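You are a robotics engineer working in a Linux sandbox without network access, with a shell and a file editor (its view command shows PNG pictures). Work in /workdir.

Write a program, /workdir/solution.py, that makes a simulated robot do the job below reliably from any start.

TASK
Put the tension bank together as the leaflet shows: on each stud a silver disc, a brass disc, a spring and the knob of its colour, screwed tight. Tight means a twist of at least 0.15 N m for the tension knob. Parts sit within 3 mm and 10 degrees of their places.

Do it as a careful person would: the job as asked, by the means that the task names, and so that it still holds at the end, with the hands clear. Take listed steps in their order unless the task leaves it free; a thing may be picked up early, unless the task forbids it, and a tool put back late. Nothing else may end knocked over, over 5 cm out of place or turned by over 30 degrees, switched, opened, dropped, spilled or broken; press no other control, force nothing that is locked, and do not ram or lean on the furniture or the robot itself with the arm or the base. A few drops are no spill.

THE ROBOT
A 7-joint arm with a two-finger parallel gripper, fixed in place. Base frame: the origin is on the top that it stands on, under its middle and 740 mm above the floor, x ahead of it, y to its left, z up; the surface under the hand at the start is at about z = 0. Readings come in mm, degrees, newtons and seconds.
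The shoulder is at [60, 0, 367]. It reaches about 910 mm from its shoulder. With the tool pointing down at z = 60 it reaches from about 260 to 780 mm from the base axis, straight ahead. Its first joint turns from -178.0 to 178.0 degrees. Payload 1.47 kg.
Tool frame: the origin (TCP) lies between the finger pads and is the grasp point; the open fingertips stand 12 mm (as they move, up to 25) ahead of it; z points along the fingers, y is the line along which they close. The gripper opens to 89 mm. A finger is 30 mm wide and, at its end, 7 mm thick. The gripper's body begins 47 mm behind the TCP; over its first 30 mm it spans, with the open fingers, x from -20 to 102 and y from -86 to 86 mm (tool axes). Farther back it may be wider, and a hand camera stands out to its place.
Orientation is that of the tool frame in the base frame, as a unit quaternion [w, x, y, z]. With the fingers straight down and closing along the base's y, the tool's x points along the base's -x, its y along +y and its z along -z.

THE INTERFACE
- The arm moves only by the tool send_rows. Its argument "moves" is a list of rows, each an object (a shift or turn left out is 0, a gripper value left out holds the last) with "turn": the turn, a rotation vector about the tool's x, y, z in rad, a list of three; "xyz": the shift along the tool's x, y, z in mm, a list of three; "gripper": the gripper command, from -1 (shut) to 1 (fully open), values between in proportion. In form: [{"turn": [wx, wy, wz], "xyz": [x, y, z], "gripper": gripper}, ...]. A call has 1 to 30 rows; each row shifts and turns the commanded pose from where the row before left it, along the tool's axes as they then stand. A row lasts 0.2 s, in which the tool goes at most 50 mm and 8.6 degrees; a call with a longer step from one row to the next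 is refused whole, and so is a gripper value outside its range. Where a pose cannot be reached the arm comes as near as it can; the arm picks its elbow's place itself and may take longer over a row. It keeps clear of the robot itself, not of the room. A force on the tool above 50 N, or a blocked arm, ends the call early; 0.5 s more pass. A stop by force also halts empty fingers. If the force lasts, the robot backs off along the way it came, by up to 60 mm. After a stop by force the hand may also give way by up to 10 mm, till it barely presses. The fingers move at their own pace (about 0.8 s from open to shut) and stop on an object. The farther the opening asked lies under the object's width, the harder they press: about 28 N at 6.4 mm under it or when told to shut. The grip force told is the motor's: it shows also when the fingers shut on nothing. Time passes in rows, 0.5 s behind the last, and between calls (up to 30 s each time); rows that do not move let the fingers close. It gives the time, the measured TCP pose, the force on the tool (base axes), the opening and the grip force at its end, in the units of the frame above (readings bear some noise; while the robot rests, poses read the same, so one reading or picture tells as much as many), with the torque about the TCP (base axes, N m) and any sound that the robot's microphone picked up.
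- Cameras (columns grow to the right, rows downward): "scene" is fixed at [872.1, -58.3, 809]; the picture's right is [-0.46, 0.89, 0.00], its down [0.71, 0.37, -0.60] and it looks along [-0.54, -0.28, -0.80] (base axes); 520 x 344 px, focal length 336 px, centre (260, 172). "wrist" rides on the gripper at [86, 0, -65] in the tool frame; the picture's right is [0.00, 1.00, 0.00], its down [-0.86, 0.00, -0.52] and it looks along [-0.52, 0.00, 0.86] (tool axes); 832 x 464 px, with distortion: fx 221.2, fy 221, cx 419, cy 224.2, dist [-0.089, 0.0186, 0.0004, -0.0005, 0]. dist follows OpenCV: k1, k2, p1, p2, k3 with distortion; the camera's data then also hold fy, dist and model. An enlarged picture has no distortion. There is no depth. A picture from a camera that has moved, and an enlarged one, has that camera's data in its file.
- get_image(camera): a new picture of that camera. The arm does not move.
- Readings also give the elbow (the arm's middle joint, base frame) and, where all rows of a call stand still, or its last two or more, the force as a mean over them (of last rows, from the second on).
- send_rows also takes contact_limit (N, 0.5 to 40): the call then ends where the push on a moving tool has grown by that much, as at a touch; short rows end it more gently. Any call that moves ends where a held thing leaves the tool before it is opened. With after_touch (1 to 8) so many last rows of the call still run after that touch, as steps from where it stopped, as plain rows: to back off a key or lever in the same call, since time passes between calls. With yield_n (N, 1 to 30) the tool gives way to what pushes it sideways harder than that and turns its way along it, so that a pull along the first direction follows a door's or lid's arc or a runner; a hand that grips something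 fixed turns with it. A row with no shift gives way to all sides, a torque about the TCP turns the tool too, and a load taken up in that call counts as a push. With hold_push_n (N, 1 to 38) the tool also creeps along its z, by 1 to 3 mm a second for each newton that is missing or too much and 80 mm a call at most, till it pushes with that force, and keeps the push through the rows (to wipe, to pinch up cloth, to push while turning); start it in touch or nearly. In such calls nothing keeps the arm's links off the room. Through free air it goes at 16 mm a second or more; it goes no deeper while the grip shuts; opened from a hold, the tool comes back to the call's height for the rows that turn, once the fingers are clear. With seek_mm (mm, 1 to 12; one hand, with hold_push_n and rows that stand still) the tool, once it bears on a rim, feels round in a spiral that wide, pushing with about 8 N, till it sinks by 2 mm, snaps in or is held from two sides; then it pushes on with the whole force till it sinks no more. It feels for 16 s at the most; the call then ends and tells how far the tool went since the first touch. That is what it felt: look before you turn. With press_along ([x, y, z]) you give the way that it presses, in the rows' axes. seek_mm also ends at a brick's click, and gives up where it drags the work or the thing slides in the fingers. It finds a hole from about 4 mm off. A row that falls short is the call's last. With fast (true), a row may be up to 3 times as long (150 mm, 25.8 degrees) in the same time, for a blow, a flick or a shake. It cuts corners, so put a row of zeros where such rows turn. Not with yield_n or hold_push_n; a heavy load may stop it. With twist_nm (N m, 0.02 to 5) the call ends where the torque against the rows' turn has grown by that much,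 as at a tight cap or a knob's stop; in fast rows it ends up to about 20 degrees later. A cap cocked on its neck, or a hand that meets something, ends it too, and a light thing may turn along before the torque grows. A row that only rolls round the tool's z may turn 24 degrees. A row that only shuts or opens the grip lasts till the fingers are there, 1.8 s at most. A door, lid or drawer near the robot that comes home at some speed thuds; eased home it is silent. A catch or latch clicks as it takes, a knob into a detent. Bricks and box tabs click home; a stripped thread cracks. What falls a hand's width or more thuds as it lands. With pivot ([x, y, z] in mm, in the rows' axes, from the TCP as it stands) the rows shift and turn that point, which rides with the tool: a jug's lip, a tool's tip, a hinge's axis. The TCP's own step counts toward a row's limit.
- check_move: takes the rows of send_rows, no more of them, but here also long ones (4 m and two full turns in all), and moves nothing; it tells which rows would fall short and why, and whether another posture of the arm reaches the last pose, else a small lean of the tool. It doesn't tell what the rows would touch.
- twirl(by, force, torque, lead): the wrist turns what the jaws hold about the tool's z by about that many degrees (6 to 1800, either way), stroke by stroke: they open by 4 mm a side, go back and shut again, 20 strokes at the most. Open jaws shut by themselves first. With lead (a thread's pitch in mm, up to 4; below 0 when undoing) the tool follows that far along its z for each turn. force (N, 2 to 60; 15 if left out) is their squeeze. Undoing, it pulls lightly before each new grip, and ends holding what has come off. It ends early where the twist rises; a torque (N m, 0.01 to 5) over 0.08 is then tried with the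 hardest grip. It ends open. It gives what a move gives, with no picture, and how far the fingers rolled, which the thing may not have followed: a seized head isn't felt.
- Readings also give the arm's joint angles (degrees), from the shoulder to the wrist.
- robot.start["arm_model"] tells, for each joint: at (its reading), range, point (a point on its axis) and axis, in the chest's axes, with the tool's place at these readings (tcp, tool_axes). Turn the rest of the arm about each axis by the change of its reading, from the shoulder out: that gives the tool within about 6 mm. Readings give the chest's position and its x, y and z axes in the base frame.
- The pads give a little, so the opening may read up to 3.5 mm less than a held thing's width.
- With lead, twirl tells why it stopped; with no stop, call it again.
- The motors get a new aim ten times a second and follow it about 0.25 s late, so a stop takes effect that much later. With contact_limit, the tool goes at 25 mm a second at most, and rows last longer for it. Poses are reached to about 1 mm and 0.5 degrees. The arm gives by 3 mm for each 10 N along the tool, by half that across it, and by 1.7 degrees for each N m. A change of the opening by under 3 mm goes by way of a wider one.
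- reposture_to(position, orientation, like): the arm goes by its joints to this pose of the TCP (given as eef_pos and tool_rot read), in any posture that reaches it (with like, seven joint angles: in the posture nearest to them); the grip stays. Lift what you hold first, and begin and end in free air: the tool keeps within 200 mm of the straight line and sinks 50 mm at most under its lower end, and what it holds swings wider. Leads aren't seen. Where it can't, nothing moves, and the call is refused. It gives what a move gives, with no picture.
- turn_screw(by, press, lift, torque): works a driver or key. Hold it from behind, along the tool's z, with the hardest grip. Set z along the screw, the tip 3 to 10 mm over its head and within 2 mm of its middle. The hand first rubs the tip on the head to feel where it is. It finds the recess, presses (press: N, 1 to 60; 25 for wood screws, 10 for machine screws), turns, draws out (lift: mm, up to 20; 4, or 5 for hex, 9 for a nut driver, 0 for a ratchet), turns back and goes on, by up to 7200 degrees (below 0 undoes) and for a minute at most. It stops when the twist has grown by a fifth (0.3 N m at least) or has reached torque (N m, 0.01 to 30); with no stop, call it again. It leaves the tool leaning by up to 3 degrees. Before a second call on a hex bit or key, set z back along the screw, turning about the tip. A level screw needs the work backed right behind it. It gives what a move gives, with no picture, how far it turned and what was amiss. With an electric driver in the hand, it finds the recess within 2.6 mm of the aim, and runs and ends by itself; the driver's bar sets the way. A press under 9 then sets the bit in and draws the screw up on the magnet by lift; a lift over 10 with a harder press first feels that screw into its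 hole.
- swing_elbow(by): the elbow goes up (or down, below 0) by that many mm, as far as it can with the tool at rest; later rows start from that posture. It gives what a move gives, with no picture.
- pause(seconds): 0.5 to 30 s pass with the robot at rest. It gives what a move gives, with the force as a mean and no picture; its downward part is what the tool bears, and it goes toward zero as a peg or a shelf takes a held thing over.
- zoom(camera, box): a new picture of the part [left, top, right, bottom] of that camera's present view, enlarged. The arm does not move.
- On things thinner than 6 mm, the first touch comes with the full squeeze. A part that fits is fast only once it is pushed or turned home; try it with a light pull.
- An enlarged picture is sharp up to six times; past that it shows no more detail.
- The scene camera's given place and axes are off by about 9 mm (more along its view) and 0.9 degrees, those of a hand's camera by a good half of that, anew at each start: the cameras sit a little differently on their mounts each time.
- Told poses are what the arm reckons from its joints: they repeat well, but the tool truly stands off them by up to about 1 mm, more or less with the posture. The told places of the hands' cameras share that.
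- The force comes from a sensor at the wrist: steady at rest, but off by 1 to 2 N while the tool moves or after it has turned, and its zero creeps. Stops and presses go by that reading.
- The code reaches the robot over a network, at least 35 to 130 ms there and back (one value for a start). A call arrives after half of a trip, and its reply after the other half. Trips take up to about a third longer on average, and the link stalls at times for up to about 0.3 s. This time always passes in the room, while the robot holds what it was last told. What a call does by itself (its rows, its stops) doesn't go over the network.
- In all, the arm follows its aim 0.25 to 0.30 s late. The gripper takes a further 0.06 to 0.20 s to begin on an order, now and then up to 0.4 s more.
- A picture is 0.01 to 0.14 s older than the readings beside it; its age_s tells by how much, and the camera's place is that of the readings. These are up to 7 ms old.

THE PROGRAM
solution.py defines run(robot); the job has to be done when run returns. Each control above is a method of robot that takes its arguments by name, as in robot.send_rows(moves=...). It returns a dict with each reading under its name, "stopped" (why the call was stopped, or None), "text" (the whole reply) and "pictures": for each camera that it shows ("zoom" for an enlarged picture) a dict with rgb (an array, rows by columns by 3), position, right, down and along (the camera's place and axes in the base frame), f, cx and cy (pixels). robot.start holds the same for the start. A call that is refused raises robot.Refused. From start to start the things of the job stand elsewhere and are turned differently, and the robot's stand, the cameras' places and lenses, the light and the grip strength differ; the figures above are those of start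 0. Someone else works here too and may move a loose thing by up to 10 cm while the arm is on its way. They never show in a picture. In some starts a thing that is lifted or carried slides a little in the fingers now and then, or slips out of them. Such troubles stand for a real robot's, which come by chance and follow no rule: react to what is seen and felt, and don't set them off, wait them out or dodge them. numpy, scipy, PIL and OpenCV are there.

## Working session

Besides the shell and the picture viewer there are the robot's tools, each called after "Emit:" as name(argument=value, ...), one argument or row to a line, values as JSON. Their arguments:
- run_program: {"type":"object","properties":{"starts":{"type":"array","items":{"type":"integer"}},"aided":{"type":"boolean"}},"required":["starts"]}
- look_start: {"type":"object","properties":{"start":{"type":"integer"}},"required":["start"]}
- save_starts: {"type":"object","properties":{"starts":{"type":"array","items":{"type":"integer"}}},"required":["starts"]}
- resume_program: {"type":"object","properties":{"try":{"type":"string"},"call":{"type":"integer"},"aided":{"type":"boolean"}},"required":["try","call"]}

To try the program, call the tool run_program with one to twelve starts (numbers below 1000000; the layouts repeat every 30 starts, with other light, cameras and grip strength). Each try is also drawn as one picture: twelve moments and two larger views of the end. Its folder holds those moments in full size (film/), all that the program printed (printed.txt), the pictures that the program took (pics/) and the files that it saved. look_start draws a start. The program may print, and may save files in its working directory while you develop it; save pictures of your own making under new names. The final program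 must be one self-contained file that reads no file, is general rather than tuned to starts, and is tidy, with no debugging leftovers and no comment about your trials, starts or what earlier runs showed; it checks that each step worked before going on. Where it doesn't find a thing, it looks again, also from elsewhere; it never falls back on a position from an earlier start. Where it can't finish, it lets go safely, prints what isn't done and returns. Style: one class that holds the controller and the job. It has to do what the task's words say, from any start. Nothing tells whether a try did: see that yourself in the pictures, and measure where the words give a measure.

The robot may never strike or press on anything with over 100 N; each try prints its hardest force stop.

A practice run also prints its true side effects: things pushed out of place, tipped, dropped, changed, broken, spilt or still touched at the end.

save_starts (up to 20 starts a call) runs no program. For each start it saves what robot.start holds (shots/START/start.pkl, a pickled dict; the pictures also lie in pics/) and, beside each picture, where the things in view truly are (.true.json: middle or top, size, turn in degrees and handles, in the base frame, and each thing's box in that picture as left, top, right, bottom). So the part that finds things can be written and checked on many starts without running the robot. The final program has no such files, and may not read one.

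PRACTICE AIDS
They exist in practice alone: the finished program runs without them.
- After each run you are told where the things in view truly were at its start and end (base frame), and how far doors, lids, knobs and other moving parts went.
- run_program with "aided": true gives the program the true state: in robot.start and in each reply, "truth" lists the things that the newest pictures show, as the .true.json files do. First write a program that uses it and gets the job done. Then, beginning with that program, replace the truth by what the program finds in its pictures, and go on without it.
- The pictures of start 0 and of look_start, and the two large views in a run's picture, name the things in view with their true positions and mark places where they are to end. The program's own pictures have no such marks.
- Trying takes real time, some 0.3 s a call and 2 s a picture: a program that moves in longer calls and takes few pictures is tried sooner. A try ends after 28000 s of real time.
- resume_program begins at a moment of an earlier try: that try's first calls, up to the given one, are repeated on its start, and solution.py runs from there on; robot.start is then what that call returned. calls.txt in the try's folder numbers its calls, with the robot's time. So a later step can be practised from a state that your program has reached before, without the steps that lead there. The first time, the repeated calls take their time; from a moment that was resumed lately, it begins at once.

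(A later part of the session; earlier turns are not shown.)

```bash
            if (inside[pixel] and unit(view.origin - point)[2] > 0.62 and self.furniture_distance(sight).min() > 4
                    and not self.parts_near(point, 17)):
                part = self.identify([view], kind, point)
                if part and not self.parts_near(part.centre, 15):
                    self.parts.append(part)

    def parts_near(self, point, distance):
        return [part for part in self.parts if np.linalg.norm((part.centre - point)[:2]) < distance]

    def forget(self, part):
        self.parts = [other for other in self.parts if other is not part]

    def scan(self, point, distance=300, twist=0.0):
        try:
            self.face(point * [1, 1, 0] + 10 * UP, distance, twist, tilt=10)
        except Setback:
            return
        self.notice(self.look())

    def survey(self):
        for x, y in ((-260, 110), (0, 20), (260, 110), (250, -190), (0, -190), (-250, -190)):
            self.scan(to_room(self.board, [x, y, 0]))

    def choose(self, kind):
        """The best known part of a kind; where none is known, look closer and from other sides."""
        places = [to_room(self.board, [x, y, 0]) for y in (0, -200, 180) for x in (0, -180, 180, 340, -340)]
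        while True:
            for wanted in (kind, {"brass": "yellow", "yellow": "brass"}.get(kind)):
                fitting = [part for part in self.parts if part.kind == wanted and (wanted == kind or not part.sure)]
                if fitting:
                    return max(fitting, key=lambda part: part.score - 0.1 * part.tries + 0.1 * part.axis[2])
            if not places:
                raise Missing(f"found no loose {NAMES[kind]}")
            self.scan(places.pop(0), 220, twist=40 * (len(places) % 3 - 1))

    def examine(self, part):
        """Look at a part from above and bring what is known of it up to date; return that view."""
        self.face(part.centre, 175)
        view = self.look(part.centre, 60)
        seen = self.identify([view], part.kind, part.centre)
        if seen is None:
            self.forget(part)
            self.notice(view)
            self.scan(part.centre, 260)
            raise Setback(f"a {NAMES[part.kind]} is not where it was")
        part.kind, part.centre, part.axis, part.sure = seen.kind, seen.centre, seen.axis, True
        self.notice(view)
        self.settle(part, 12.0)
        return view

    def settle(self, part, doubt):
        """Stand a nearly level part level on its support, if that is within doubt of its measured height."""
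        if abs(part.axis[2]) > np.cos(np.radians(11)):
            part.axis = UP * np.sign(part.axis[2])
            height = self.support(part.kind, part.centre) + SHAPES[part.kind].half
            if abs(height - part.centre[2]) < doubt:
                part.centre = np.array([*part.centre[:2], height])
                return True
        return False

    # ------------------------------------------------------------ picking up

    def grasps(self, part):
        """Ways to take a part as (pose, opening), the best first; the hand likes to stay as it is turned."""
        shape, side = SHAPES[part.kind], bearing(part.centre)
        width, point = 2 * shape.radius, part.centre + shape.grip * part.axis
        tip = fingertip(width)
        if abs(part.axis[2]) > 0.98:
            twists = np.arange(-150, 151, 15)
        else:
            twists = wrap(direction(part.axis) - side + np.add.outer([0, 180], [0, -7, 7]))
        turns = np.column_stack(table_of(twists, np.arange(-35, 66, 5)))
        turns = np.vstack([[wrap(self.pose[3] - side), self.pose[4]], turns])
        workable = self.workable(poses_with([0, 0, tip - 6], point, side + turns[:, 0], turns[:, 1]))
        choices, shifts, depths = table_of(np.flatnonzero(workable), [0, -5, 5, -8, 8, -11, 11], [7, 6, 4.5, 3, 2, 1])
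        twists, tilts = turns[choices.astype(int)].T
        axes = tool_axes(side + twists, tilts)
        poses = poses_with(np.column_stack([shifts, 0 * shifts, tip - depths]), point, side + twists, tilts)
        edge = np.column_stack(table_of([-15, 0, 15], np.outer([-1, 1], [width / 2, width / 2 + 15]), [tip]))
        edge = edge @ axes.swapaxes(1, 2) + poses[:, None, :3]
        held_axes = part.axis @ axes
        usable = (np.min(edge[..., 2] - self.ground(edge), 1, initial=99) > 1.2) & (np.abs(held_axes[:, 1]) < 0.16)
        cost = (((tilts - 3) / 22) ** 2 + ((upright_tilt(held_axes) - 3) / 25) ** 2
                + (twists / 90) ** 2 * (1 + (tilts / 20) ** 2) + (shifts / 10) ** 2 + 0.15 * (7 - depths) ** 2
                + (held_axes[:, 1] / 0.1) ** 2 + 1.5 * (choices > 0))
        poses = poses[usable][np.argsort(cost[usable])]
        for spare, margin, count in ((18, 4.0, 12), (18, 0.0, 40), (10, 0.0, 1200)):
            for pose in poses[:count]:
                if (self.clearance(pose, width, width + spare + 2 * margin, part) >= 0
                        and self.clearance(np.linspace(pose, aloft(pose), 5), width, width + spare, part) >= 0):
                    yield pose, width + spare

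    def approach(self, part):
        """Choose a grasp and wait just over it; return it, and whether that took a move."""
        for pose, opening in islice(self.grasps(part), 12):
            if opening != self.opening:
                self.set_opening(opening)
            over = raised(pose, 38)
            if np.linalg.norm((over - self.pose)[:3]) < 12 and np.abs(wrap(over - self.pose)[3:]).max() < 1.5:
                if self.in_reach(pose):
                    return pose, False
            elif self.travel(aloft(pose), opening) and self.in_reach(pose):
                self.move(over)
                return pose, True
        raise Setback(f"found no way to take a {NAMES[part.kind]}")

    def pick(self, kind):
        part = self.choose(kind)
        part.tries += 1
        from_above = self.examine(part)
        if part.kind != kind:
            raise Setback(f"what looked like a {NAMES[kind]} is a {NAMES[part.kind]}")
        pose, moved = self.approach(part)
        for _ in range(4):
            view = self.look(part.centre, 40)
            seen = locate([view, from_above], kind, part.centre, self.support(kind, part.centre), slack=6)
            if seen.score < SHAPES[kind].least_score:
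                raise Setback(f"a {NAMES[kind]} has moved")
            part.centre, part.axis = seen.centre, seen.axis
            if self.settle(part, 5.0):
                seen = fit_part([close_up(view, part.centre, kind)], kind, part.centre, part.axis, (1.5, 1.5, 0), 0)
                part.centre = seen.centre
            pose, moved = self.approach(part)
            if not moved:
                break
        opening = self.opening
        self.move(raised(pose, 24))
        if not self.move(pose, step=2.5, touch=4) and self.pose[2] > pose[2] + 2.5:
            raise Setback(f"a finger touched something on the way down to a {NAMES[kind]}")
        width = self.set_opening(0)
        at, axes = tool_reading(self.reply)
        if not 2 * SHAPES[kind].radius - (8 if kind == "spring" else 3) < width < 2 * SHAPES[kind].radius + 2:
            self.set_opening(opening)
            raise Setback(f"the fingers did not close across a {NAMES[kind]}")
        self.forget(part)
        self.held = Record(kind=kind, width=width, centre=(part.centre - at) @ axes * [1, 0, 1],
                           axis=unit(part.axis @ axes * [1, 0, 1]))
        self.move(raised(self.pose, 8), step=4)

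    # ------------------------------------------------------------ putting down

    def holds(self):
        return self.held is not None and self.reply["gripper_width"] > self.held.width - 6

    def check_hold(self):
        if not self.holds():
            raise Setback(f"a {NAMES[self.held.kind]} slipped out")

    def study_hold(self, view):
        """Measure how the part lies in the fingers; it may have slid down or swung between them."""
        held, (at, axes) = self.held, view.tool
        patch = close_up(view, at + axes @ held.centre, held.kind)
        patch.origin, patch.axes = (patch.origin - at) @ axes, axes.T @ patch.axes
        fits = []
        for slide, swing in zip(*table_of([0, 3, 6], [0, -25, 25, -50, 50])):
            axis = Rotation.from_euler("y", swing, degrees=True).apply(held.axis)
            shift, lean, doubt = ((2, 0.5, 2), 8, 0.1) if swing else ((0.6, 0.4, 1.5), 1.5, 0.004 * slide)
            fits.append(fit_part([patch], held.kind, held.centre - slide * UP @ axes, axis, shift, lean, trust=0.012))
            fits[-1].score -= doubt
        best = max(fits, key=lambda fit: fit.score)
        if best.score < SHAPES[held.kind].least_score - 0.12:
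            raise Setback(f"cannot see how a {NAMES[held.kind]} lies in the fingers")
        held.centre, held.axis = best.centre, best.axis

    def over_stud(self, index, foot, heading, tilt):
        """The pose in which the held part's foot is at a height on a stud's line."""
        middle = self.stud(index, foot + SHAPES[self.held.kind].half)
        return poses_with(self.held.centre, middle, [heading], [tilt])[0]

    def release_height(self, index, heading, tilt):
        """The lowest that the held part can be brought on a stud with room to open the fingers."""
        held = self.held
        lowest = THREAD_START + 1 if held.kind in COLOURS else SHAPES[held.kind].seat + 1.5
        for foot in np.arange(lowest, THREAD_START + 2.1, 1.0):
            pose = self.over_stud(index, foot, heading, tilt)
            if self.clearance(pose, held.width, held.width + 14, self.stacks[index]) >= 0:
                return foot
        return None

    def carry_to_stud(self, index):
        """Hold the part upright over a stud; tell whether that can be done."""
        tilt, side = upright_tilt(self.held.axis), bearing(self.stud(index, 0))
        if not -38 < tilt < 48:
            return False
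        options = []
        for twist in np.arange(-90, 91, 15.0):
            foot = self.release_height(index, side + twist, tilt)
            if foot is not None and self.workable(self.over_stud(index, foot, side + twist, tilt)[None])[0]:
                options.append((foot / 3 + (twist / 60) ** 2 * (1 + (tilt / 15) ** 2), side + twist, foot))
        return any(self.travel(self.over_stud(index, HOVER, heading, tilt), self.held.width)
                   and self.in_reach(self.over_stud(index, foot, heading, tilt))
                   for _, heading, foot in sorted(options))

    def feel_for_hole(self, level):
        """Lower the held part past a stud's tip, which it meets in the pose given. Where it bears on
        the tip, lift it and try the likeliest place close by; return the offset that worked."""
        offsets = np.column_stack(table_of(np.arange(-3.5, 3.6, 0.25), np.arange(-3.5, 3.6, 0.25), [0], [0], [0]))
        chances = np.exp(-np.sum(offsets ** 2, 1) / 5)
        for _ in range(12):
            offset = offsets[chances.argmax()]
            self.move(raised(level + offset, 4), step=20)
            self.check_hold()
            if self.move(raised(level + offset, -5), step=1.5, touch=3) or self.pose[2] < level[2] - 3.5:
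                return offset
            for tried, doubt in (((self.pose - level) * [1, 1, 0, 0, 0], 0.9), (offset, 0.4)):
                chances *= 1 - doubt * np.exp(-np.sum((offsets - tried) ** 2, 1) / 0.9)
            self.move(raised(self.pose, 4))
        return None

    def thread_on(self, index):
        """Lower the held part on to a stud and let go; tell whether it could be held upright there."""
        for _ in range(6):
            if not self.carry_to_stud(index):
                return False
            self.check_hold()
            view = self.look(self.stud(index, 50), 80)
            self.study_hold(view)
            heading, tilt = self.pose[3], upright_tilt(self.held.axis)
            if not self.follow_bank(view, index) or abs(tilt - self.pose[4]) > 6:
                continue
            tilt = self.pose[4] if abs(tilt - self.pose[4]) < 2.5 else tilt
            foot = self.release_height(index, heading, tilt) or THREAD_START + 1
            offset = self.feel_for_hole(self.over_stud(index, STUD_TOP, heading, tilt))
            if offset is not None:
                self.move(self.over_stud(index, foot, heading, tilt) + offset, step=3, touch=4)
                self.set_opening(self.held.width + 14)
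                clear = self.over_stud(index, HOVER, heading, tilt)
                self.held = None
                self.move(clear)
                return True
        raise Setback(f"a {NAMES[self.held.kind]} would not go on to its stud")

    def set_down(self):
        """Stand the held part on a free piece of the mat, as nearly upright as the hand can turn it."""
        held, shape = self.held, SHAPES[self.held.kind]
        wish = upright_tilt(held.axis)
        xs, ys, twists, eased = table_of(np.arange(-360, 361, 30), [-150, -120, -90, 90], [0, -45, 45],
                                         [0, 3, 6, 10, 20, 40])
        spots = to_room(self.board, np.column_stack([xs, ys, 0 * xs]))
        tilts = np.clip(wish, -44 + eased, 72 - eased)
        headings = bearing(spots) + twists
        spots[:, 2] = MAT_TOP + stands_above(shape, tool_axes(headings, tilts) @ held.axis)
        poses = poses_with(held.centre, spots, headings, tilts)
        things = self.uprights(None)
        room = (np.linalg.norm(spots[:, None, :2] - things[:, :2], axis=-1) - things[:, 2]).min(1)
        room = np.minimum(room, box_distance(to_frame(self.bank, spots), PLATE))
        radius = np.linalg.norm((spots - SHOULDER)[:, :2], axis=1)
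        cost = np.abs(tilts - wish) / 2 + np.abs(twists) / 30 + np.abs(radius - 520) / 80 - np.minimum(room, 70) / 12
        usable = self.workable(poses) & (room > 35) & (radius < 680)
        for pose in poses[usable][np.argsort(cost[usable])][:400]:
            drop = next((height for height in (0.5, 2, 4, 6)
                         if self.clearance(raised(pose, height), held.width, held.width + 14) >= 0), None)
            if drop and self.travel(aloft(pose), held.width) and self.in_reach(pose):
                self.move(raised(pose, 25))
                self.move(raised(pose, drop), step=2.5, touch=4)
                self.set_opening(held.width + 14)
                at, axes = tool_reading(self.reply)
                self.held = None
                self.move(raised(self.pose, 50), step=15)
                self.scan(at + axes @ held.centre, 200)
                return
        raise Setback(f"found no free place for a {NAMES[held.kind]}")

    def foot_on_stud(self, kind, index):
        """The height of a part's foot on a stud, seen from here or else from other sides; None if it is not there."""
        shape = SHAPES[kind]
        centres = np.array([self.stud(index, foot + shape.half) for foot in np.arange(shape.seat, STUD_TOP + 1)])
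        for twist in (None, 50, -50):
            if twist is not None:
                self.face(centres[0], 170, twist, tilt=-15)
            view = self.look(centres[3], 45)
            patches = [close_up(view, centres.mean(0), kind, half=42)]
            scores = agreement(patches[0], 0, shape, centres, np.tile(UP, (len(centres), 1)))
            fits = [fit_part(patches, kind, centre, UP, (0.7, 0.7, 0.7), 2, trust=0.008)
                    for centre in (centres[0], centres[scores.argmax()])]
            seen = max(fits, key=lambda fit: fit.score - 0.005 * fit.centre[2])
            if seen.score > shape.least_score - 0.1:
                return seen.centre[2] - shape.half
        return None

    # ------------------------------------------------------------ the job

    def tighten(self, index):
        """Screw a knob down until it holds the twist asked for."""
        kind, opening = COLOURS[index], 2 * KNOB.radius + 16
        heading = bearing(self.stud(index, 0)) + 70

        def grip(foot):
            return np.r_[self.stud(index, foot + 2 + fingertip(2 * KNOB.radius)), heading, 0]

        self.set_opening(opening)
        for _ in range(3):
            if not self.travel(grip(HOVER - 5), opening):
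                raise Setback("found no way to a knob on its stud")
            if self.follow_bank(self.look(self.stud(index, 40), 80), index):
                break
        else:
            raise Setback("cannot see where the bank is")
        foot = self.foot_on_stud(kind, index)
        if foot is None or not self.travel(grip(HOVER - 5), opening):
            raise Setback(f"cannot get at the {NAMES[kind]} on its stud")
        if not self.move(grip(foot), step=4, touch=4):
            raise Setback("a finger touched a knob on its stud")
        for _ in range(4):
            self.reply = self.robot.twirl(by=1200, force=15, torque=TIGHT + 0.1, lead=1.0)
            self.adopt_reading()
            if self.reply["stopped"]:
                break
        twist = self.felt_twist(opening)
        self.move(raised(self.pose, 45))
        foot = self.foot_on_stud(kind, index)
        if twist < TIGHT + 0.03 or foot is None or foot > KNOB.seat + 2.5:
            raise Setback(f"the {NAMES[kind]} is not tight yet")

    def felt_twist(self, opening):
        """Grip a knob, turn it on little by little, and return the twist that it holds."""
        self.move(self.pose + [0, 0, 0, np.clip(self.reply["joint angles"][6] - 60, 0, 120), 0])
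        free = self.reply["wrist_torque"][2]
        self.set_opening(0)
        twists = [0.0]
        while len(twists) < 12 and np.mean(twists[-2:]) < TIGHT + 0.06:
            self.move(self.pose - [0, 0, 0, 2, 0])
            twists.append(self.reply["wrist_torque"][2] - free)
        self.set_opening(opening)
        self.adopt_reading()
        return np.mean(twists[-2:])

    def recover(self):
        """After a setback: get clear, put down what is held, and look for what has fallen."""
        where = self.pose[:3]
        self.rise()
        if self.holds():
            self.set_down()
        elif self.held:
            self.held = None
            self.set_opening(50)
            self.scan(where, 260)

    def attempt(self, step, *arguments, tries=10):
        """Repeat a step until it works; tell whether it did."""
        for _ in range(tries):
            try:
                if step(*arguments) is not False:
                    return True
            except (Setback, self.robot.Refused) as setback:
                print(f"Setback: {setback}")
                if isinstance(setback, Missing):
                    return False
                try:
                    self.recover()
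                except (Setback, self.robot.Refused) as further:
                    print(f"Setback: {further}")
        return False

    def mount(self, kind, index):
        """Bring one part on to a stud; a part that lay wrong is only stood up this time."""
        if not self.held:
            self.pick(kind)
        if not self.thread_on(index):
            self.set_down()
            return False
        if self.foot_on_stud(kind, index) is None:
            self.scan(self.stud(index, 0), 220)
            raise Setback(f"a {NAMES[kind]} is not on its stud")
        self.stacks[index].append(kind)
        return True

    def prepare(self):
        self.find_bank()
        self.calibrate()
        self.measure_leaflet()
        self.survey()

    def work(self):
        undone = []
        if not self.attempt(self.prepare, tries=3):
            print("Not done: the bank was not found, so nothing is assembled.")
            return
        for layer, name in enumerate(("silver", "brass", "spring", None)):
            for index, colour in enumerate(COLOURS):
                kind = name or colour
                if len(self.stacks[index]) < layer or not self.attempt(self.mount, kind, index):
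                    undone.append(f"no {NAMES[kind]} on the {colour} stud")
                elif kind in COLOURS and not self.attempt(self.tighten, index, tries=3):
                    undone.append(f"the {NAMES[kind]} is not tight")
        self.move(raised(self.pose, max(200 - self.pose[2], 0)))
        print("Not done: " + "; ".join(undone) if undone else "The tension bank is assembled and tight.")


def run(robot):
    TensionBank(robot).work()
E
python3 - <<'E'
exec(open('/workdir/dev/sub.py').read())
sub('a_geom','LABEL_SIZE = (28.0, 12.0)','LABEL_SIZE = (28.0, 12.0)\nTIGHT = 0.15')
E
cat > dev/src/z_dev.py <<'E'


import pickle, time, traceback, sys
np.set_printoptions(precision=2,suppress=True,linewidth=200)
def log(*a):
    with open('log.txt','a') as f: print(*a,file=f)
def J(a,n=1): return '['+' '.join('%.*f'%(n,v) for v in np.ravel(a))+']'
def P(p): return '%s %s ax%s s%.2f'%(p.kind,J(p.centre),J(p.axis,2),p.score if hasattr(p,'score') else 0)
class Abort(Exception): pass
LIMIT=12
FITS=[]
_fit=fit_part
def fit_part(*a,**k):
    r=_fit(*a,**k); FITS.append(r); del FITS[:-20]; return r
class Spy:
    def __init__(s,r): s.r=r; s.start=r.start; s.truth=None; s.Refused=r.Refused; s.n=0; s.tq=[]
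    def __getattr__(s,n):
        def f(**k):
            s.n+=1; t0=time.time()
            if s.n>1400: raise Abort()
            try: o=getattr(s.r,n)(**k)
            except Exception as e: log('REFUSED',n,str(e)[:300]); raise
            if o.get('pictures'): s.truth=o.get('truth')
            if n=='check_move':
                if 'every row' not in o['text']: log('  check',o['text'][:200])
            elif 'eef_pos' in o:
                s.tq.append(o['wrist_torque'][2])
                x=' | '.join(l for l in o['text'].split('\n') if not l.startswith(('t:','eef_pos','tool_rot','force:','wrist_torque','gripper_width','finger_force','joint angles','elbow:','chest','joints allow','mean force')))
                log('  #%d %s t%.0f r%.1f'%(s.n,n,o['t'],time.time()-t0),J(o['eef_pos']),'q',J(o['joint angles'],0),'w%.1f'%o['gripper_width'],'F',J(o['force']),x.split('; the commanded')[0][:260])
            return o
        return f
class Dev(TensionBank):
    n=0; bad=0
    def near(s,p):
        if not s.robot.truth: return ''
        u=min(s.robot.truth,key=lambda u:np.linalg.norm(np.array(u['centre'])-p)); return 'TRUE %s d%s tilt %s'%(u['name'],J(np.array(u['centre'])-p),u.get('tilt'))
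    def look(s,centre=None,half=45.):
        v=super().look(centre,half); s.n+=1; tag=sys._getframe(1).f_code.co_name
        d=dict(vars(v)); d['rgb']=np.clip(v.rgb*s.white+.5,0,255).astype(np.uint8); d['clear']=np.packbits(v.clear.astype(bool),-1)
        d['rgb']=cv2.imencode('.png',d['rgb'])[1]
        pickle.dump(dict(view=d,white=s.white,tag=tag,centre=centre,truth=s.robot.truth,board=s.board,bank=s.bank,pose=s.pose,q=s.reply['joint angles'],width=s.reply['gripper_width'],held=s.held and vars(s.held),stacks=s.stacks,parts=s.parts,leaflet=s.leaflet,call=s.robot.n,cam=(s.camera_origin,s.camera_axes)),open('v%03d.pkl'%s.n,'wb'))
        log(' pic',s.n,tag,J(s.pose,0))
        return v
    def calibrate(s): super().calibrate(); log('BANK',J(s.bank.origin),'%.2f'%s.bank.yaw,J(s.camera_origin),'grip')
    def measure_leaflet(s): super().measure_leaflet(); log('LEAF',J(s.leaflet.origin),J([s.leaflet.yaw,s.leaflet.lean,s.leaflet.width]))
    def survey(s):
        super().survey(); log('SURVEY',' '.join(sorted(p.kind for p in s.parts)))
        for p in s.parts: log('   ',P(p))
    def examine(s,p): v=super().examine(p); log('A',P(p),s.near(p.centre)); return v
    def approach(s,p): r=super().approach(p); log('GRASP',P(p),J(r[0]),s.opening,r[1],s.near(p.centre)); return r
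    def mount(s,k,i): log('MOUNT',k,i); return super().mount(k,i)
    def set_down(s): log('SETDOWN',P(s.held)); return super().set_down()
    def study_hold(s,v):
        b=P(s.held)
        try: super().study_hold(v)
        finally: log('HOLD',b,'->',P(s.held),J([f.score for f in FITS[-15:]],2),s.near(v.tool[0]+v.tool[1]@s.held.centre))
    def follow_bank(s,v,i):
        b=s.stud(i,0); n=sorted(spot_labels(v,s.bank,1.2)); r=super().follow_bank(v,i); log('SHIFT',r,n,J(s.stud(i,0)-b,2),'total',J(s.bank.origin-s.board.origin),'%.2f'%(s.bank.yaw-s.board.yaw)); return r
    def feel_for_hole(s,l): n=s.robot.n; r=super().feel_for_hole(l); log('HOLE',s.held.kind,(s.robot.n-n+1)//3,r if r is None else J(r[:2],2)); return r
    def foot_on_stud(s,k,i): n=s.n; r=super().foot_on_stud(k,i); log('SITS',k,r and '%.1f'%(r-SHAPES[k].seat),'views',s.n-n,J([f.score for f in FITS[-2:]],2)); return r
    def felt_twist(s,p): n=len(s.robot.tq); r=super().felt_twist(p); log('TWIST %.2f'%r,J(s.robot.tq[n:],2),'grip %.0f'%0); return r
    def recover(s):
        log('SETBACK',traceback.format_exc().strip().split('\n')[-1]); s.bad+=1
        if s.bad>LIMIT: raise Abort()
        super().recover()
def run(robot):
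    try: Dev(Spy(robot)).work()
    except Abort: print('ABORTED')
E
cat > dev/dl.py <<'E'
import sys; sys.path.insert(0,'/workdir/dev')
import lib, glob, pickle, time
from lib import montage
exec(''.join(open('/workdir/dev/src/%s.py'%n).read() for n in ('a_geom','b_pics','c_fit','d_find','e_class','f_job') if glob.glob('/workdir/dev/src/%s.py'%n)))
np.set_printoptions(precision=2,suppress=True,linewidth=200)
def ld(f):
    d=pickle.load(open(f,'rb')); v=Record(**d['view'])
    if v.rgb.ndim<3: v.rgb=cv2.imdecode(v.rgb,1); v.clear=np.unpackbits(v.clear,-1)[:,:v.rgb.shape[1]]
    v.rgb=v.rgb.astype(np.float32)/d['white']; v.clear=v.clear.astype(np.float32); d['view']=v; d['f']=f
    if 'bank' not in d: d['bank']=d['board']=Record(origin=d['origin'],yaw=d['yaw'])
    return Record(**d)
def ctl(d):
    s=int(d.f.split('start')[1].split('/')[0]); c=TensionBank(Record(start=lib.start(s%30))); c.bank,c.board,c.stacks=d.bank,d.board,d.stacks
    c.parts=[Record(**p) if isinstance(p,dict) else p for p in d.parts]; c.leaflet=Record(**d.leaflet) if isinstance(d.leaflet,dict) else d.leaflet
    c.held=d.held and Record(**d.held); c.pose=d.pose; c.reply=dict(c.reply,**{'joint angles':d.q,'gripper_width':d.width}); c.camera_origin,c.camera_axes=d.cam
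    return c
def u8(rgb,g=.75): return np.ascontiguousarray((255*np.clip(rgb/255,0,1)**g).astype(np.uint8))
def shown(v):
    im=u8(v.rgb); c=np.asarray(v.clear)>.5; e=cv2.morphologyEx(c.astype(np.uint8),cv2.MORPH_GRADIENT,disc(1))>0; im[e]=(255,0,0); return im
def draw(v,p,half=34,scale=3):
    pt=close_up(v,p.centre,p.kind,scale,half); im=u8(pt.rgb)
    pts,_,sh,_=outline(SHAPES[p.kind],p.centre[None],p.axis[None],v.origin)
    for x,y in project(pt,pts[0][sh[0]]): cv2.circle(im,(int(round(x)),int(round(y))),0,(255,0,0),1)
    return im
E
bash dev/mk.sh z_dev
cat > dev/t_sit.py <<'E'
exec(open('/workdir/dev/dl.py').read())
order=[(k or c,i) for k in('silver','brass','spring',None) for i,c in enumerate(COLOURS)]
for f in sorted(glob.glob('runs/013_start21/v*.pkl'))[:78]:
    d=ld(f); c=ctl(d); n=sum(map(len,d.stacks)); kind,i=order[n] if n<16 else order[-1]
    c.look=lambda *a:d.view; c.face=lambda *a,**k:None
    if d.tag=='confirm':
        nxt={'silver':'brass','brass':'spring','spring':COLOURS[i]}.get(kind)
        print(kind,i,c.foot_on_stud(kind,i),'absent:',nxt and c.foot_on_stud(nxt,i))
    if d.tag=='thread_on':
        b=c.held.centre.copy(); c.study_hold(d.view); at,ax=d.view.tool; u=min(d.truth,key=lambda u:np.linalg.norm(np.array(u['centre'])-at-ax@b))
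        print('   hold',kind,b,c.held.centre,c.held.axis,(np.array(u['centre'])-at)@ax,sorted(spot_labels(d.view,c.bank,1.2)),'absent:',kind=='silver' and c.foot_on_stud(kind,i))
E
python3 dev/t_sit.py
```

```text
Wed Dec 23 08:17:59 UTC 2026
   hold silver [-0.69  0.   17.21] [-0.57 -0.23 17.39] [ 0.09  0.01 -1.  ] [-0.77  0.45 16.9 ] [0, 1] absent: None
silver 0 29.579598756119267 absent: None
   hold silver [-0.52  0.   16.72] [-0.46 -0.23 16.46] [ 0.09 -0.01 -1.  ] [-0.64  0.61 16.31] [2] absent: None
silver 1 29.963741455034267 absent: None
   hold silver [ 0.62  0.   16.42] [ 0.68 -0.17 16.35] [ 0.09 -0.   -1.  ] [ 0.98  0.44 16.44] [3] absent: None
silver 2 28.79193165110486 absent: None
   hold silver [-0.3  -0.   16.64] [-0.38 -0.23 16.59] [ 0.09 -0.01 -1.  ] [-0.98  0.69 16.28] [3] absent: None
silver 3 30.661477951531637 absent: None
silver 3 29.367231095320687 absent: None
   hold brass [ 0.21 -0.   18.29] [-0.05 -0.21 18.97] [ 0.07  0.   -1.  ] [ 0.13  0.49 18.68] [0, 1] absent: False
brass 0 32.73812710438007 absent: None
   hold brass [-0.39 -0.   19.78] [-1.57 -0.29 21.38] [ 0.27  0.01 -0.96] [-0.38  0.47 20.59] [2] absent: False
   hold brass [-1.   -0.29 20.82] [-1.35 -0.32 21.16] [ 0.26  0.01 -0.97] [-0.92  0.37 20.05] [2] absent: False
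brass 1 32.53430022309009 absent: None
   hold brass [ 4.55  0.   19.18] [ 4.23 -0.23 19.84] [ 0.08 -0.   -1.  ] [ 4.19  0.86 19.73] [2, 3] absent: False
   hold brass [ 4.38 -0.24 19.66] [ 4.17 -0.28 19.91] [ 0.08  0.   -1.  ] [ 4.01  0.3  19.65] [2, 3] absent: False
brass 2 32.691461608190025 absent: None
   hold brass [ 0.03 -0.   18.67] [-0.47 -0.28 19.02] [ 0.08 -0.01 -1.  ] [-0.78  0.53 19.2 ] [3] absent: False
brass 3 32.720938114066996 absent: None
   hold spring [ 0.36  0.   20.11] [-0.58 -0.3  20.88] [ 0.13  0.04 -0.99] [-0.33  0.46 20.46] [1] absent: False
   hold spring [-3.19 -0.37 23.38] [-3.18 -0.46 23.54] [-0.12  0.03 -0.99] [-1.06  0.89 20.45] [0, 1] absent: False
spring 0 38.2495296074135 absent: None
   hold spring [-0.24  0.   19.96] [-0.64  0.09 20.48] [ 0.06 -0.02 -1.  ] [-0.77  1.04 19.91] [2] absent: False
spring 1 38.12026564451742 absent: None
   hold spring [ 5.16 -0.   18.2 ] [ 3.99 -0.38 18.84] [-0. -0. -1.] [ 5.03  0.44 18.1 ] [2, 3] absent: False
   hold spring [ 3.07 -0.29 19.84] [ 2.92 -0.32 20.02] [-0.19 -0.06 -0.98] [ 5.04  0.83 17.45] [2, 3] absent: False
spring 2 37.847601528616124 absent: None
   hold spring [-0.63  0.   19.71] [-1.07 -0.33 24.24] [ 0.07  0.   -1.  ] [-0.56  0.99 23.84] [3] absent: False
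   hold spring [-1.95 -0.33 25.26] [-2.06 -0.3  25.55] [-0.13 -0.08 -0.99] [-0.64  0.77 23.78] [3] absent: False
spring 3 38.234178081816914 absent: None
   hold yellow [ 0.07  0.   19.78] [-0.97 -0.39 18.39] [ 0.09  0.01 -1.  ] [-0.85  1.04 18.  ] [0, 1] absent: False
   hold yellow [-1.28 -0.39 18.64] [-1.28 -0.42 18.63] [ 0.09  0.01 -1.  ] [-0.83  0.35 17.29] [0, 1] absent: False
   hold yellow [-1.27 -0.42 18.62] [-1.25 -0.43 18.62] [ 0.09  0.02 -1.  ] [-0.3   0.7  18.14] [0, 1] absent: False
   hold yellow [-1.26 -0.44 18.62] [-1.27 -0.44 18.62] [ 0.09  0.02 -1.  ] [-0.66  0.35 17.81] [0, 1] absent: False
   hold yellow [-1.28 -0.44 18.63] [-1.3  -0.43 18.64] [ 0.09  0.02 -1.  ] [-0.13  0.46 17.56] [0, 1] absent: False
yellow 0 60.76145266978719 absent: None
```

```bash
cd /workdir; ls; ls dev dev/src; wc -l dev/src/*; cat dev/mk.sh; cat dev/src/a_geom.py
```

```text
dev
pics
runs
shots
solution.py
start0
dev:
ba.py
base.py
carve.py
dl.py
hand.py
lg.sh
lib.py
m.png
m2.png
mk.sh
mont.py
room.py
scene0.png
scene1.png
scene2.png
shape.py
src
src_v1
sub.py
t_bank.py
t_col.py
t_col2.py
t_det.py
t_draw.py
t_false.py
t_fit.py
t_hold.py
t_ik.py
t_shape.py
t_sit.py
t_survey.py

dev/src:
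a_geom.py
b_pics.py
c_fit.py
d_find.py
e_class.py
f_job.py
z_data.py
z_dev.py
z_exp.py
  219 dev/src/a_geom.py
  122 dev/src/b_pics.py
  137 dev/src/c_fit.py
   71 dev/src/d_find.py
  310 dev/src/e_class.py
  437 dev/src/f_job.py
   46 dev/src/z_data.py
   68 dev/src/z_dev.py
   85 dev/src/z_exp.py
 1495 total
cd /workdir; cat dev/src/{a_geom,b_pics,c_fit,d_find,e_class,f_job}.py ${1:+dev/src/$1.py} > solution.py; python3 -c "import solution"; python3 -m pyflakes solution.py 2>/dev/null; date
"""Assemble the thread tension bank: two discs, a spring and a tight knob on each stud.

Lengths are in mm and angles in degrees. A tool pose is (x, y, z, heading, tilt) with the
closing line level: the heading is the side that the hand camera is on, and a positive
tilt lifts the camera. The bank's frame has its origin on the table under the plate's
middle, x from the yellow stud to the blue one and y toward the leaflet. The board's frame
is the bank's as first found; the mat, the pegs and the furniture are given in it.
"""
from itertools import islice
from types import SimpleNamespace as Record

import cv2
import numpy as np
from scipy.ndimage import map_coordinates
from scipy.optimize import least_squares
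from scipy.spatial.transform import Rotation

UP = np.array([0.0, 0.0, 1.0])
SHOULDER = np.array([60.0, 0.0, 367.0])
JOINT_RANGES = ((-160, 160), (-70, 112), (-60, 60), (33, 177), (-85, 85), (-88, 170), (-160, 160))
ARM_RADIUS = 48.0
ROBOT_STAND = (-145, 145, -145, 225, -50, 105)
ROBOT_POSTS = (((60, 0), 75, 400), ((-100, 170), 60, 2000))
TRAVEL_HEIGHT, HOVER = 120.0, 105.0

COLOURS = ("yellow", "green", "red", "blue")
STUD_X = (-97.5, -32.5, 32.5, 97.5)
MAT_TOP, PEG_TOP, PLATE_TOP, STUD_TOP, THREAD_START = 8.0, 16.0, 28.0, 67.0, 60.0
MAT = (-430, 430, -190, 130, -50, MAT_TOP)
PLATE = (-130, 130, -42.5, 42.5, -50, PLATE_TOP)
PEGS = np.array([[x, y, 0.0] for x in (-260, -195, 195, 260) for y in (20, 85)])
SHELF = (235, 2000, 140, 2000, 325, 2000)
WALL = (-2000, 2000, 375, 2000, -50, 2000)
GUIDES = np.array([[x + 22, 24.0, PLATE_TOP] for x in STUD_X])
LABELS = np.array([[x, -32.0, PLATE_TOP] for x in STUD_X])
LABEL_SIZE = (28.0, 12.0)
TIGHT = 0.15
LEAFLET_WIDTH, LEAFLET_LENGTH = 420.0, 297.0

# A profile lists (radius, height over the part's middle) from the lower lip of the hole,
# round the outside, to the upper lip. The pads take the part at the height "grip".
SILVER = Record(profile=[(3.2, -2.5), (16, -2.5), (16, 0.4), (3.2, 2.4)],
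                radius=16, half=2.5, grip=-1.0, seat=28.0, least_score=0.4)
BRASS = Record(profile=[(3.2, -2.4), (16, -0.5), (16, 2.5), (3.2, 2.5)],
               radius=16, half=2.5, grip=1.0, seat=33.0, least_score=0.5)
SPRING = Record(profile=[(9, -8), (10.4, -7.7), (6.7, 7.3), (5.4, 7.9)],
                radius=11, half=8, grip=-0.5, seat=38.0, least_score=0.45)
KNOB = Record(profile=[(3.2, -8), (8, -8), (14, -3), (14, 7), (3.2, 8)],
              radius=14, half=8, grip=2.0, seat=54.0, least_score=0.45)
DISCS = ("silver", "brass")
SHAPES = {"silver": SILVER, "brass": BRASS, "spring": SPRING, **dict.fromkeys(COLOURS, KNOB)}
NAMES = {"silver": "silver disc", "brass": "brass disc", "spring": "spring", **{c: f"{c} knob" for c in COLOURS}}


# ---------------------------------------------------------------- geometry

def unit(vectors):
    return vectors / np.maximum(np.linalg.norm(vectors, axis=-1, keepdims=True), 1e-9)


def dot(a, b):
    return np.sum(a * b, axis=-1, keepdims=True)


def wrap(angle):
    return (angle + 180.0) % 360.0 - 180.0


def angle_between(a, b):
    return float(np.degrees(np.arccos(np.clip(a @ b, -1, 1))))


def direction(vector):
    return np.degrees(np.arctan2(vector[..., 1], vector[..., 0]))


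def bearing(point):
    """Direction in which a point lies from the shoulder."""
    return direction(point[..., :3] - SHOULDER)


def turned(yaw):
    return Rotation.from_euler("z", yaw, degrees=True).as_matrix()


def leaning(yaw, lean):
    return Rotation.from_euler("xz", np.stack([-lean, yaw], -1), degrees=True).as_matrix()


def to_room(frame, points):
    return np.asarray(points, float) @ turned(frame.yaw).T + frame.origin


def to_frame(frame, points):
    return (points - frame.origin) @ turned(frame.yaw)


def top_of(kind):
    """The height that a part reaches on its stud; a knob's, before it is screwed down."""
    return (THREAD_START if kind in COLOURS else SHAPES[kind].seat) + 2 * SHAPES[kind].half


def table_of(*columns):
    """Every combination of the given values, as flat arrays."""
    return [grid.ravel().astype(float) for grid in np.meshgrid(*columns, indexing="ij")]


def tool_axes(heading, tilt):
    """The tool's x, y and z as the columns of a matrix, for one pose or for many."""
    h, t = np.broadcast_arrays(np.radians(heading), np.radians(tilt))
    x = np.stack([np.cos(h) * np.cos(t), np.sin(h) * np.cos(t), np.sin(t)], -1)
    y = np.stack([np.sin(h), -np.cos(h), 0 * h], -1)
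    return np.stack([x, y, np.cross(x, y)], -1)


def poses_with(tool_point, point, heading, tilt):
    """The poses that bring a point of the tool's frame to a point of the room."""
    offset = (tool_axes(heading, tilt) @ np.asarray(tool_point, float)[..., None])[..., 0]
    return np.column_stack([point - offset, heading, tilt])


def upright_tilt(held_axis):
    """The tilt at which a part stands upright, given its axis in the tool's frame."""
    return wrap(np.degrees(np.arctan2(held_axis[..., 0], -held_axis[..., 2])) - 14) + 14


def raised(pose, by):
    return pose + np.array([0, 0, by, 0, 0])


def aloft(poses):
    return np.maximum(poses, [-np.inf, -np.inf, TRAVEL_HEIGHT, -np.inf, -np.inf])


def between(first, last, step):
    """Poses along the straight line to the last one, no more than a row apart."""
    change = last - first
    change[3] = wrap(change[3])
    rows = max(np.linalg.norm(change[:3]) / step, np.linalg.norm(change[3:]) / 7.0, 1)
    return np.linspace(first, first + change, int(np.ceil(rows)) + 1)[1:]


def fingertip(width):
    """How far the fingertips stand ahead of the TCP at an opening."""
    return np.sqrt(55.0 ** 2 - ((width - 18) / 2) ** 2) - 30.0


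def hand_boxes(narrow, wide):
    """Boxes in the tool's frame round the hand, its fingers anywhere between two openings."""
    tip = fingertip(narrow)
    boxes = []
    for thick, low, high in ((7, tip - 17, tip), (14, tip - 48, tip - 17), (30, -47, tip - 44)):
        near, far = narrow / 2, wide / 2 + thick
        boxes += [(-15, 15, near, far, low, high), (-15, 15, -far, -near, low, high)]
    knuckles = 54 + 0.37 * wide
    return boxes + [(-18, 18, -knuckles, knuckles, -85, -43), (-27, 27, -52, 52, -75, -47),
                    (-38, 38, -52, 52, -150, -75), (-57, -30, -18, 18, -128, -76),
                    (35, 75, -16, 16, -125, -82), (68, 108, -16, 16, -92, -50)]


def box_points(box, spacing):
    """A grid of points over the faces of a box."""
    low, high = np.reshape(box, (3, 2)).T
    counts = np.ceil((high - low) / spacing).astype(int) + 1
    points = np.column_stack(table_of(*map(np.linspace, low, high, counts)))
    return points[np.any(np.isclose(points, low) | np.isclose(points, high), axis=1)]


def box_distance(points, box):
    low, high = np.reshape(box, (3, 2)).T
    beyond = np.maximum(low - points, points - high)
    return np.linalg.norm(np.maximum(beyond, 0), axis=-1) + np.minimum(beyond.max(-1), 0)


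def arm_chain(model, joints):
    """Points on the joints' axes, those axes, and the tool's place and axes, for many postures."""
    turn = np.tile(np.eye(3), (len(joints), 1, 1))
    shift = np.tile(SHOULDER * UP, (len(joints), 1))
    points, axes = [], []
    for point, axis, change in zip(model["point"], model["axis"], np.radians(joints - model["at"]).T):
        points.append(turn @ point + shift)
        axes.append(turn @ axis)
        turn = Rotation.from_rotvec(axes[-1] * change[:, None]).as_matrix() @ turn
        shift = points[-1] - turn @ point
    return np.stack(points, 1), np.stack(axes, 1), turn @ model["tcp"] + shift, turn @ np.transpose(model["tool_axes"])


def postures_for(model, poses):
    """Joint angles for poses, with the elbow up and the wrist unflipped, and which of them reach."""
    side = bearing(poses)
    twist, wanted = wrap(poses[:, 3] - side), tool_axes(poses[:, 3], poses[:, 4])
    joints = np.tile([0.0, 25, 0, 120, 0, 35, 0], (len(poses), 1))
    joints[:, [0, 5, 6]] += np.column_stack([side, -poses[:, 4] * np.cos(np.radians(twist)), -twist])
    plain = 1e-4 * np.array([0, 0, 2, 0, 1, 0, 0])
    for _ in range(30):
        points, axes, at, tool = arm_chain(model, joints)
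        miss = np.hstack([(poses[:, :3] - at) / 300, Rotation.from_matrix(wanted @ tool.swapaxes(1, 2)).as_rotvec()])
        slopes = np.concatenate([np.cross(axes, at[:, None] - points) / 300, axes], -1)
        steps = np.linalg.solve(slopes @ slopes.swapaxes(1, 2) + np.diag(plain + 3e-4),
                                slopes @ miss[..., None] - (plain * np.radians(joints))[..., None])[..., 0]
        joints += np.degrees(steps) / np.maximum(np.abs(steps).max(1, keepdims=True) / 0.25, 1)
    low, high = np.transpose(JOINT_RANGES)
    return joints, (np.abs(miss).max(1) < 3e-3) & ((joints > low) & (joints < high)).all(1)


def arm_balls(model, joints):
    """Middles of balls that cover the arm from the hand to the elbow, for many postures."""
    points, axes, _, tool = arm_chain(model, joints)
    wrist, flange, forearm, aside = points[:, 4], points[:, 6], axes[:, 4], axes[:, 5]
    spans = ((flange, flange - 105 * tool[..., 2], 4), (wrist, wrist - 340 * forearm, 9),
             (wrist - 50 * aside, wrist - 35 * aside - 120 * forearm, 4), (points[:, 3], points[:, 2], 2))
    return np.concatenate([np.linspace(*span, axis=1) for span in spans], 1)


def tool_reading(reply):
    w, x, y, z = reply["tool_rot"]
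    return np.array(reply["eef_pos"], float), Rotation.from_quat([x, y, z, w]).as_matrix()
```

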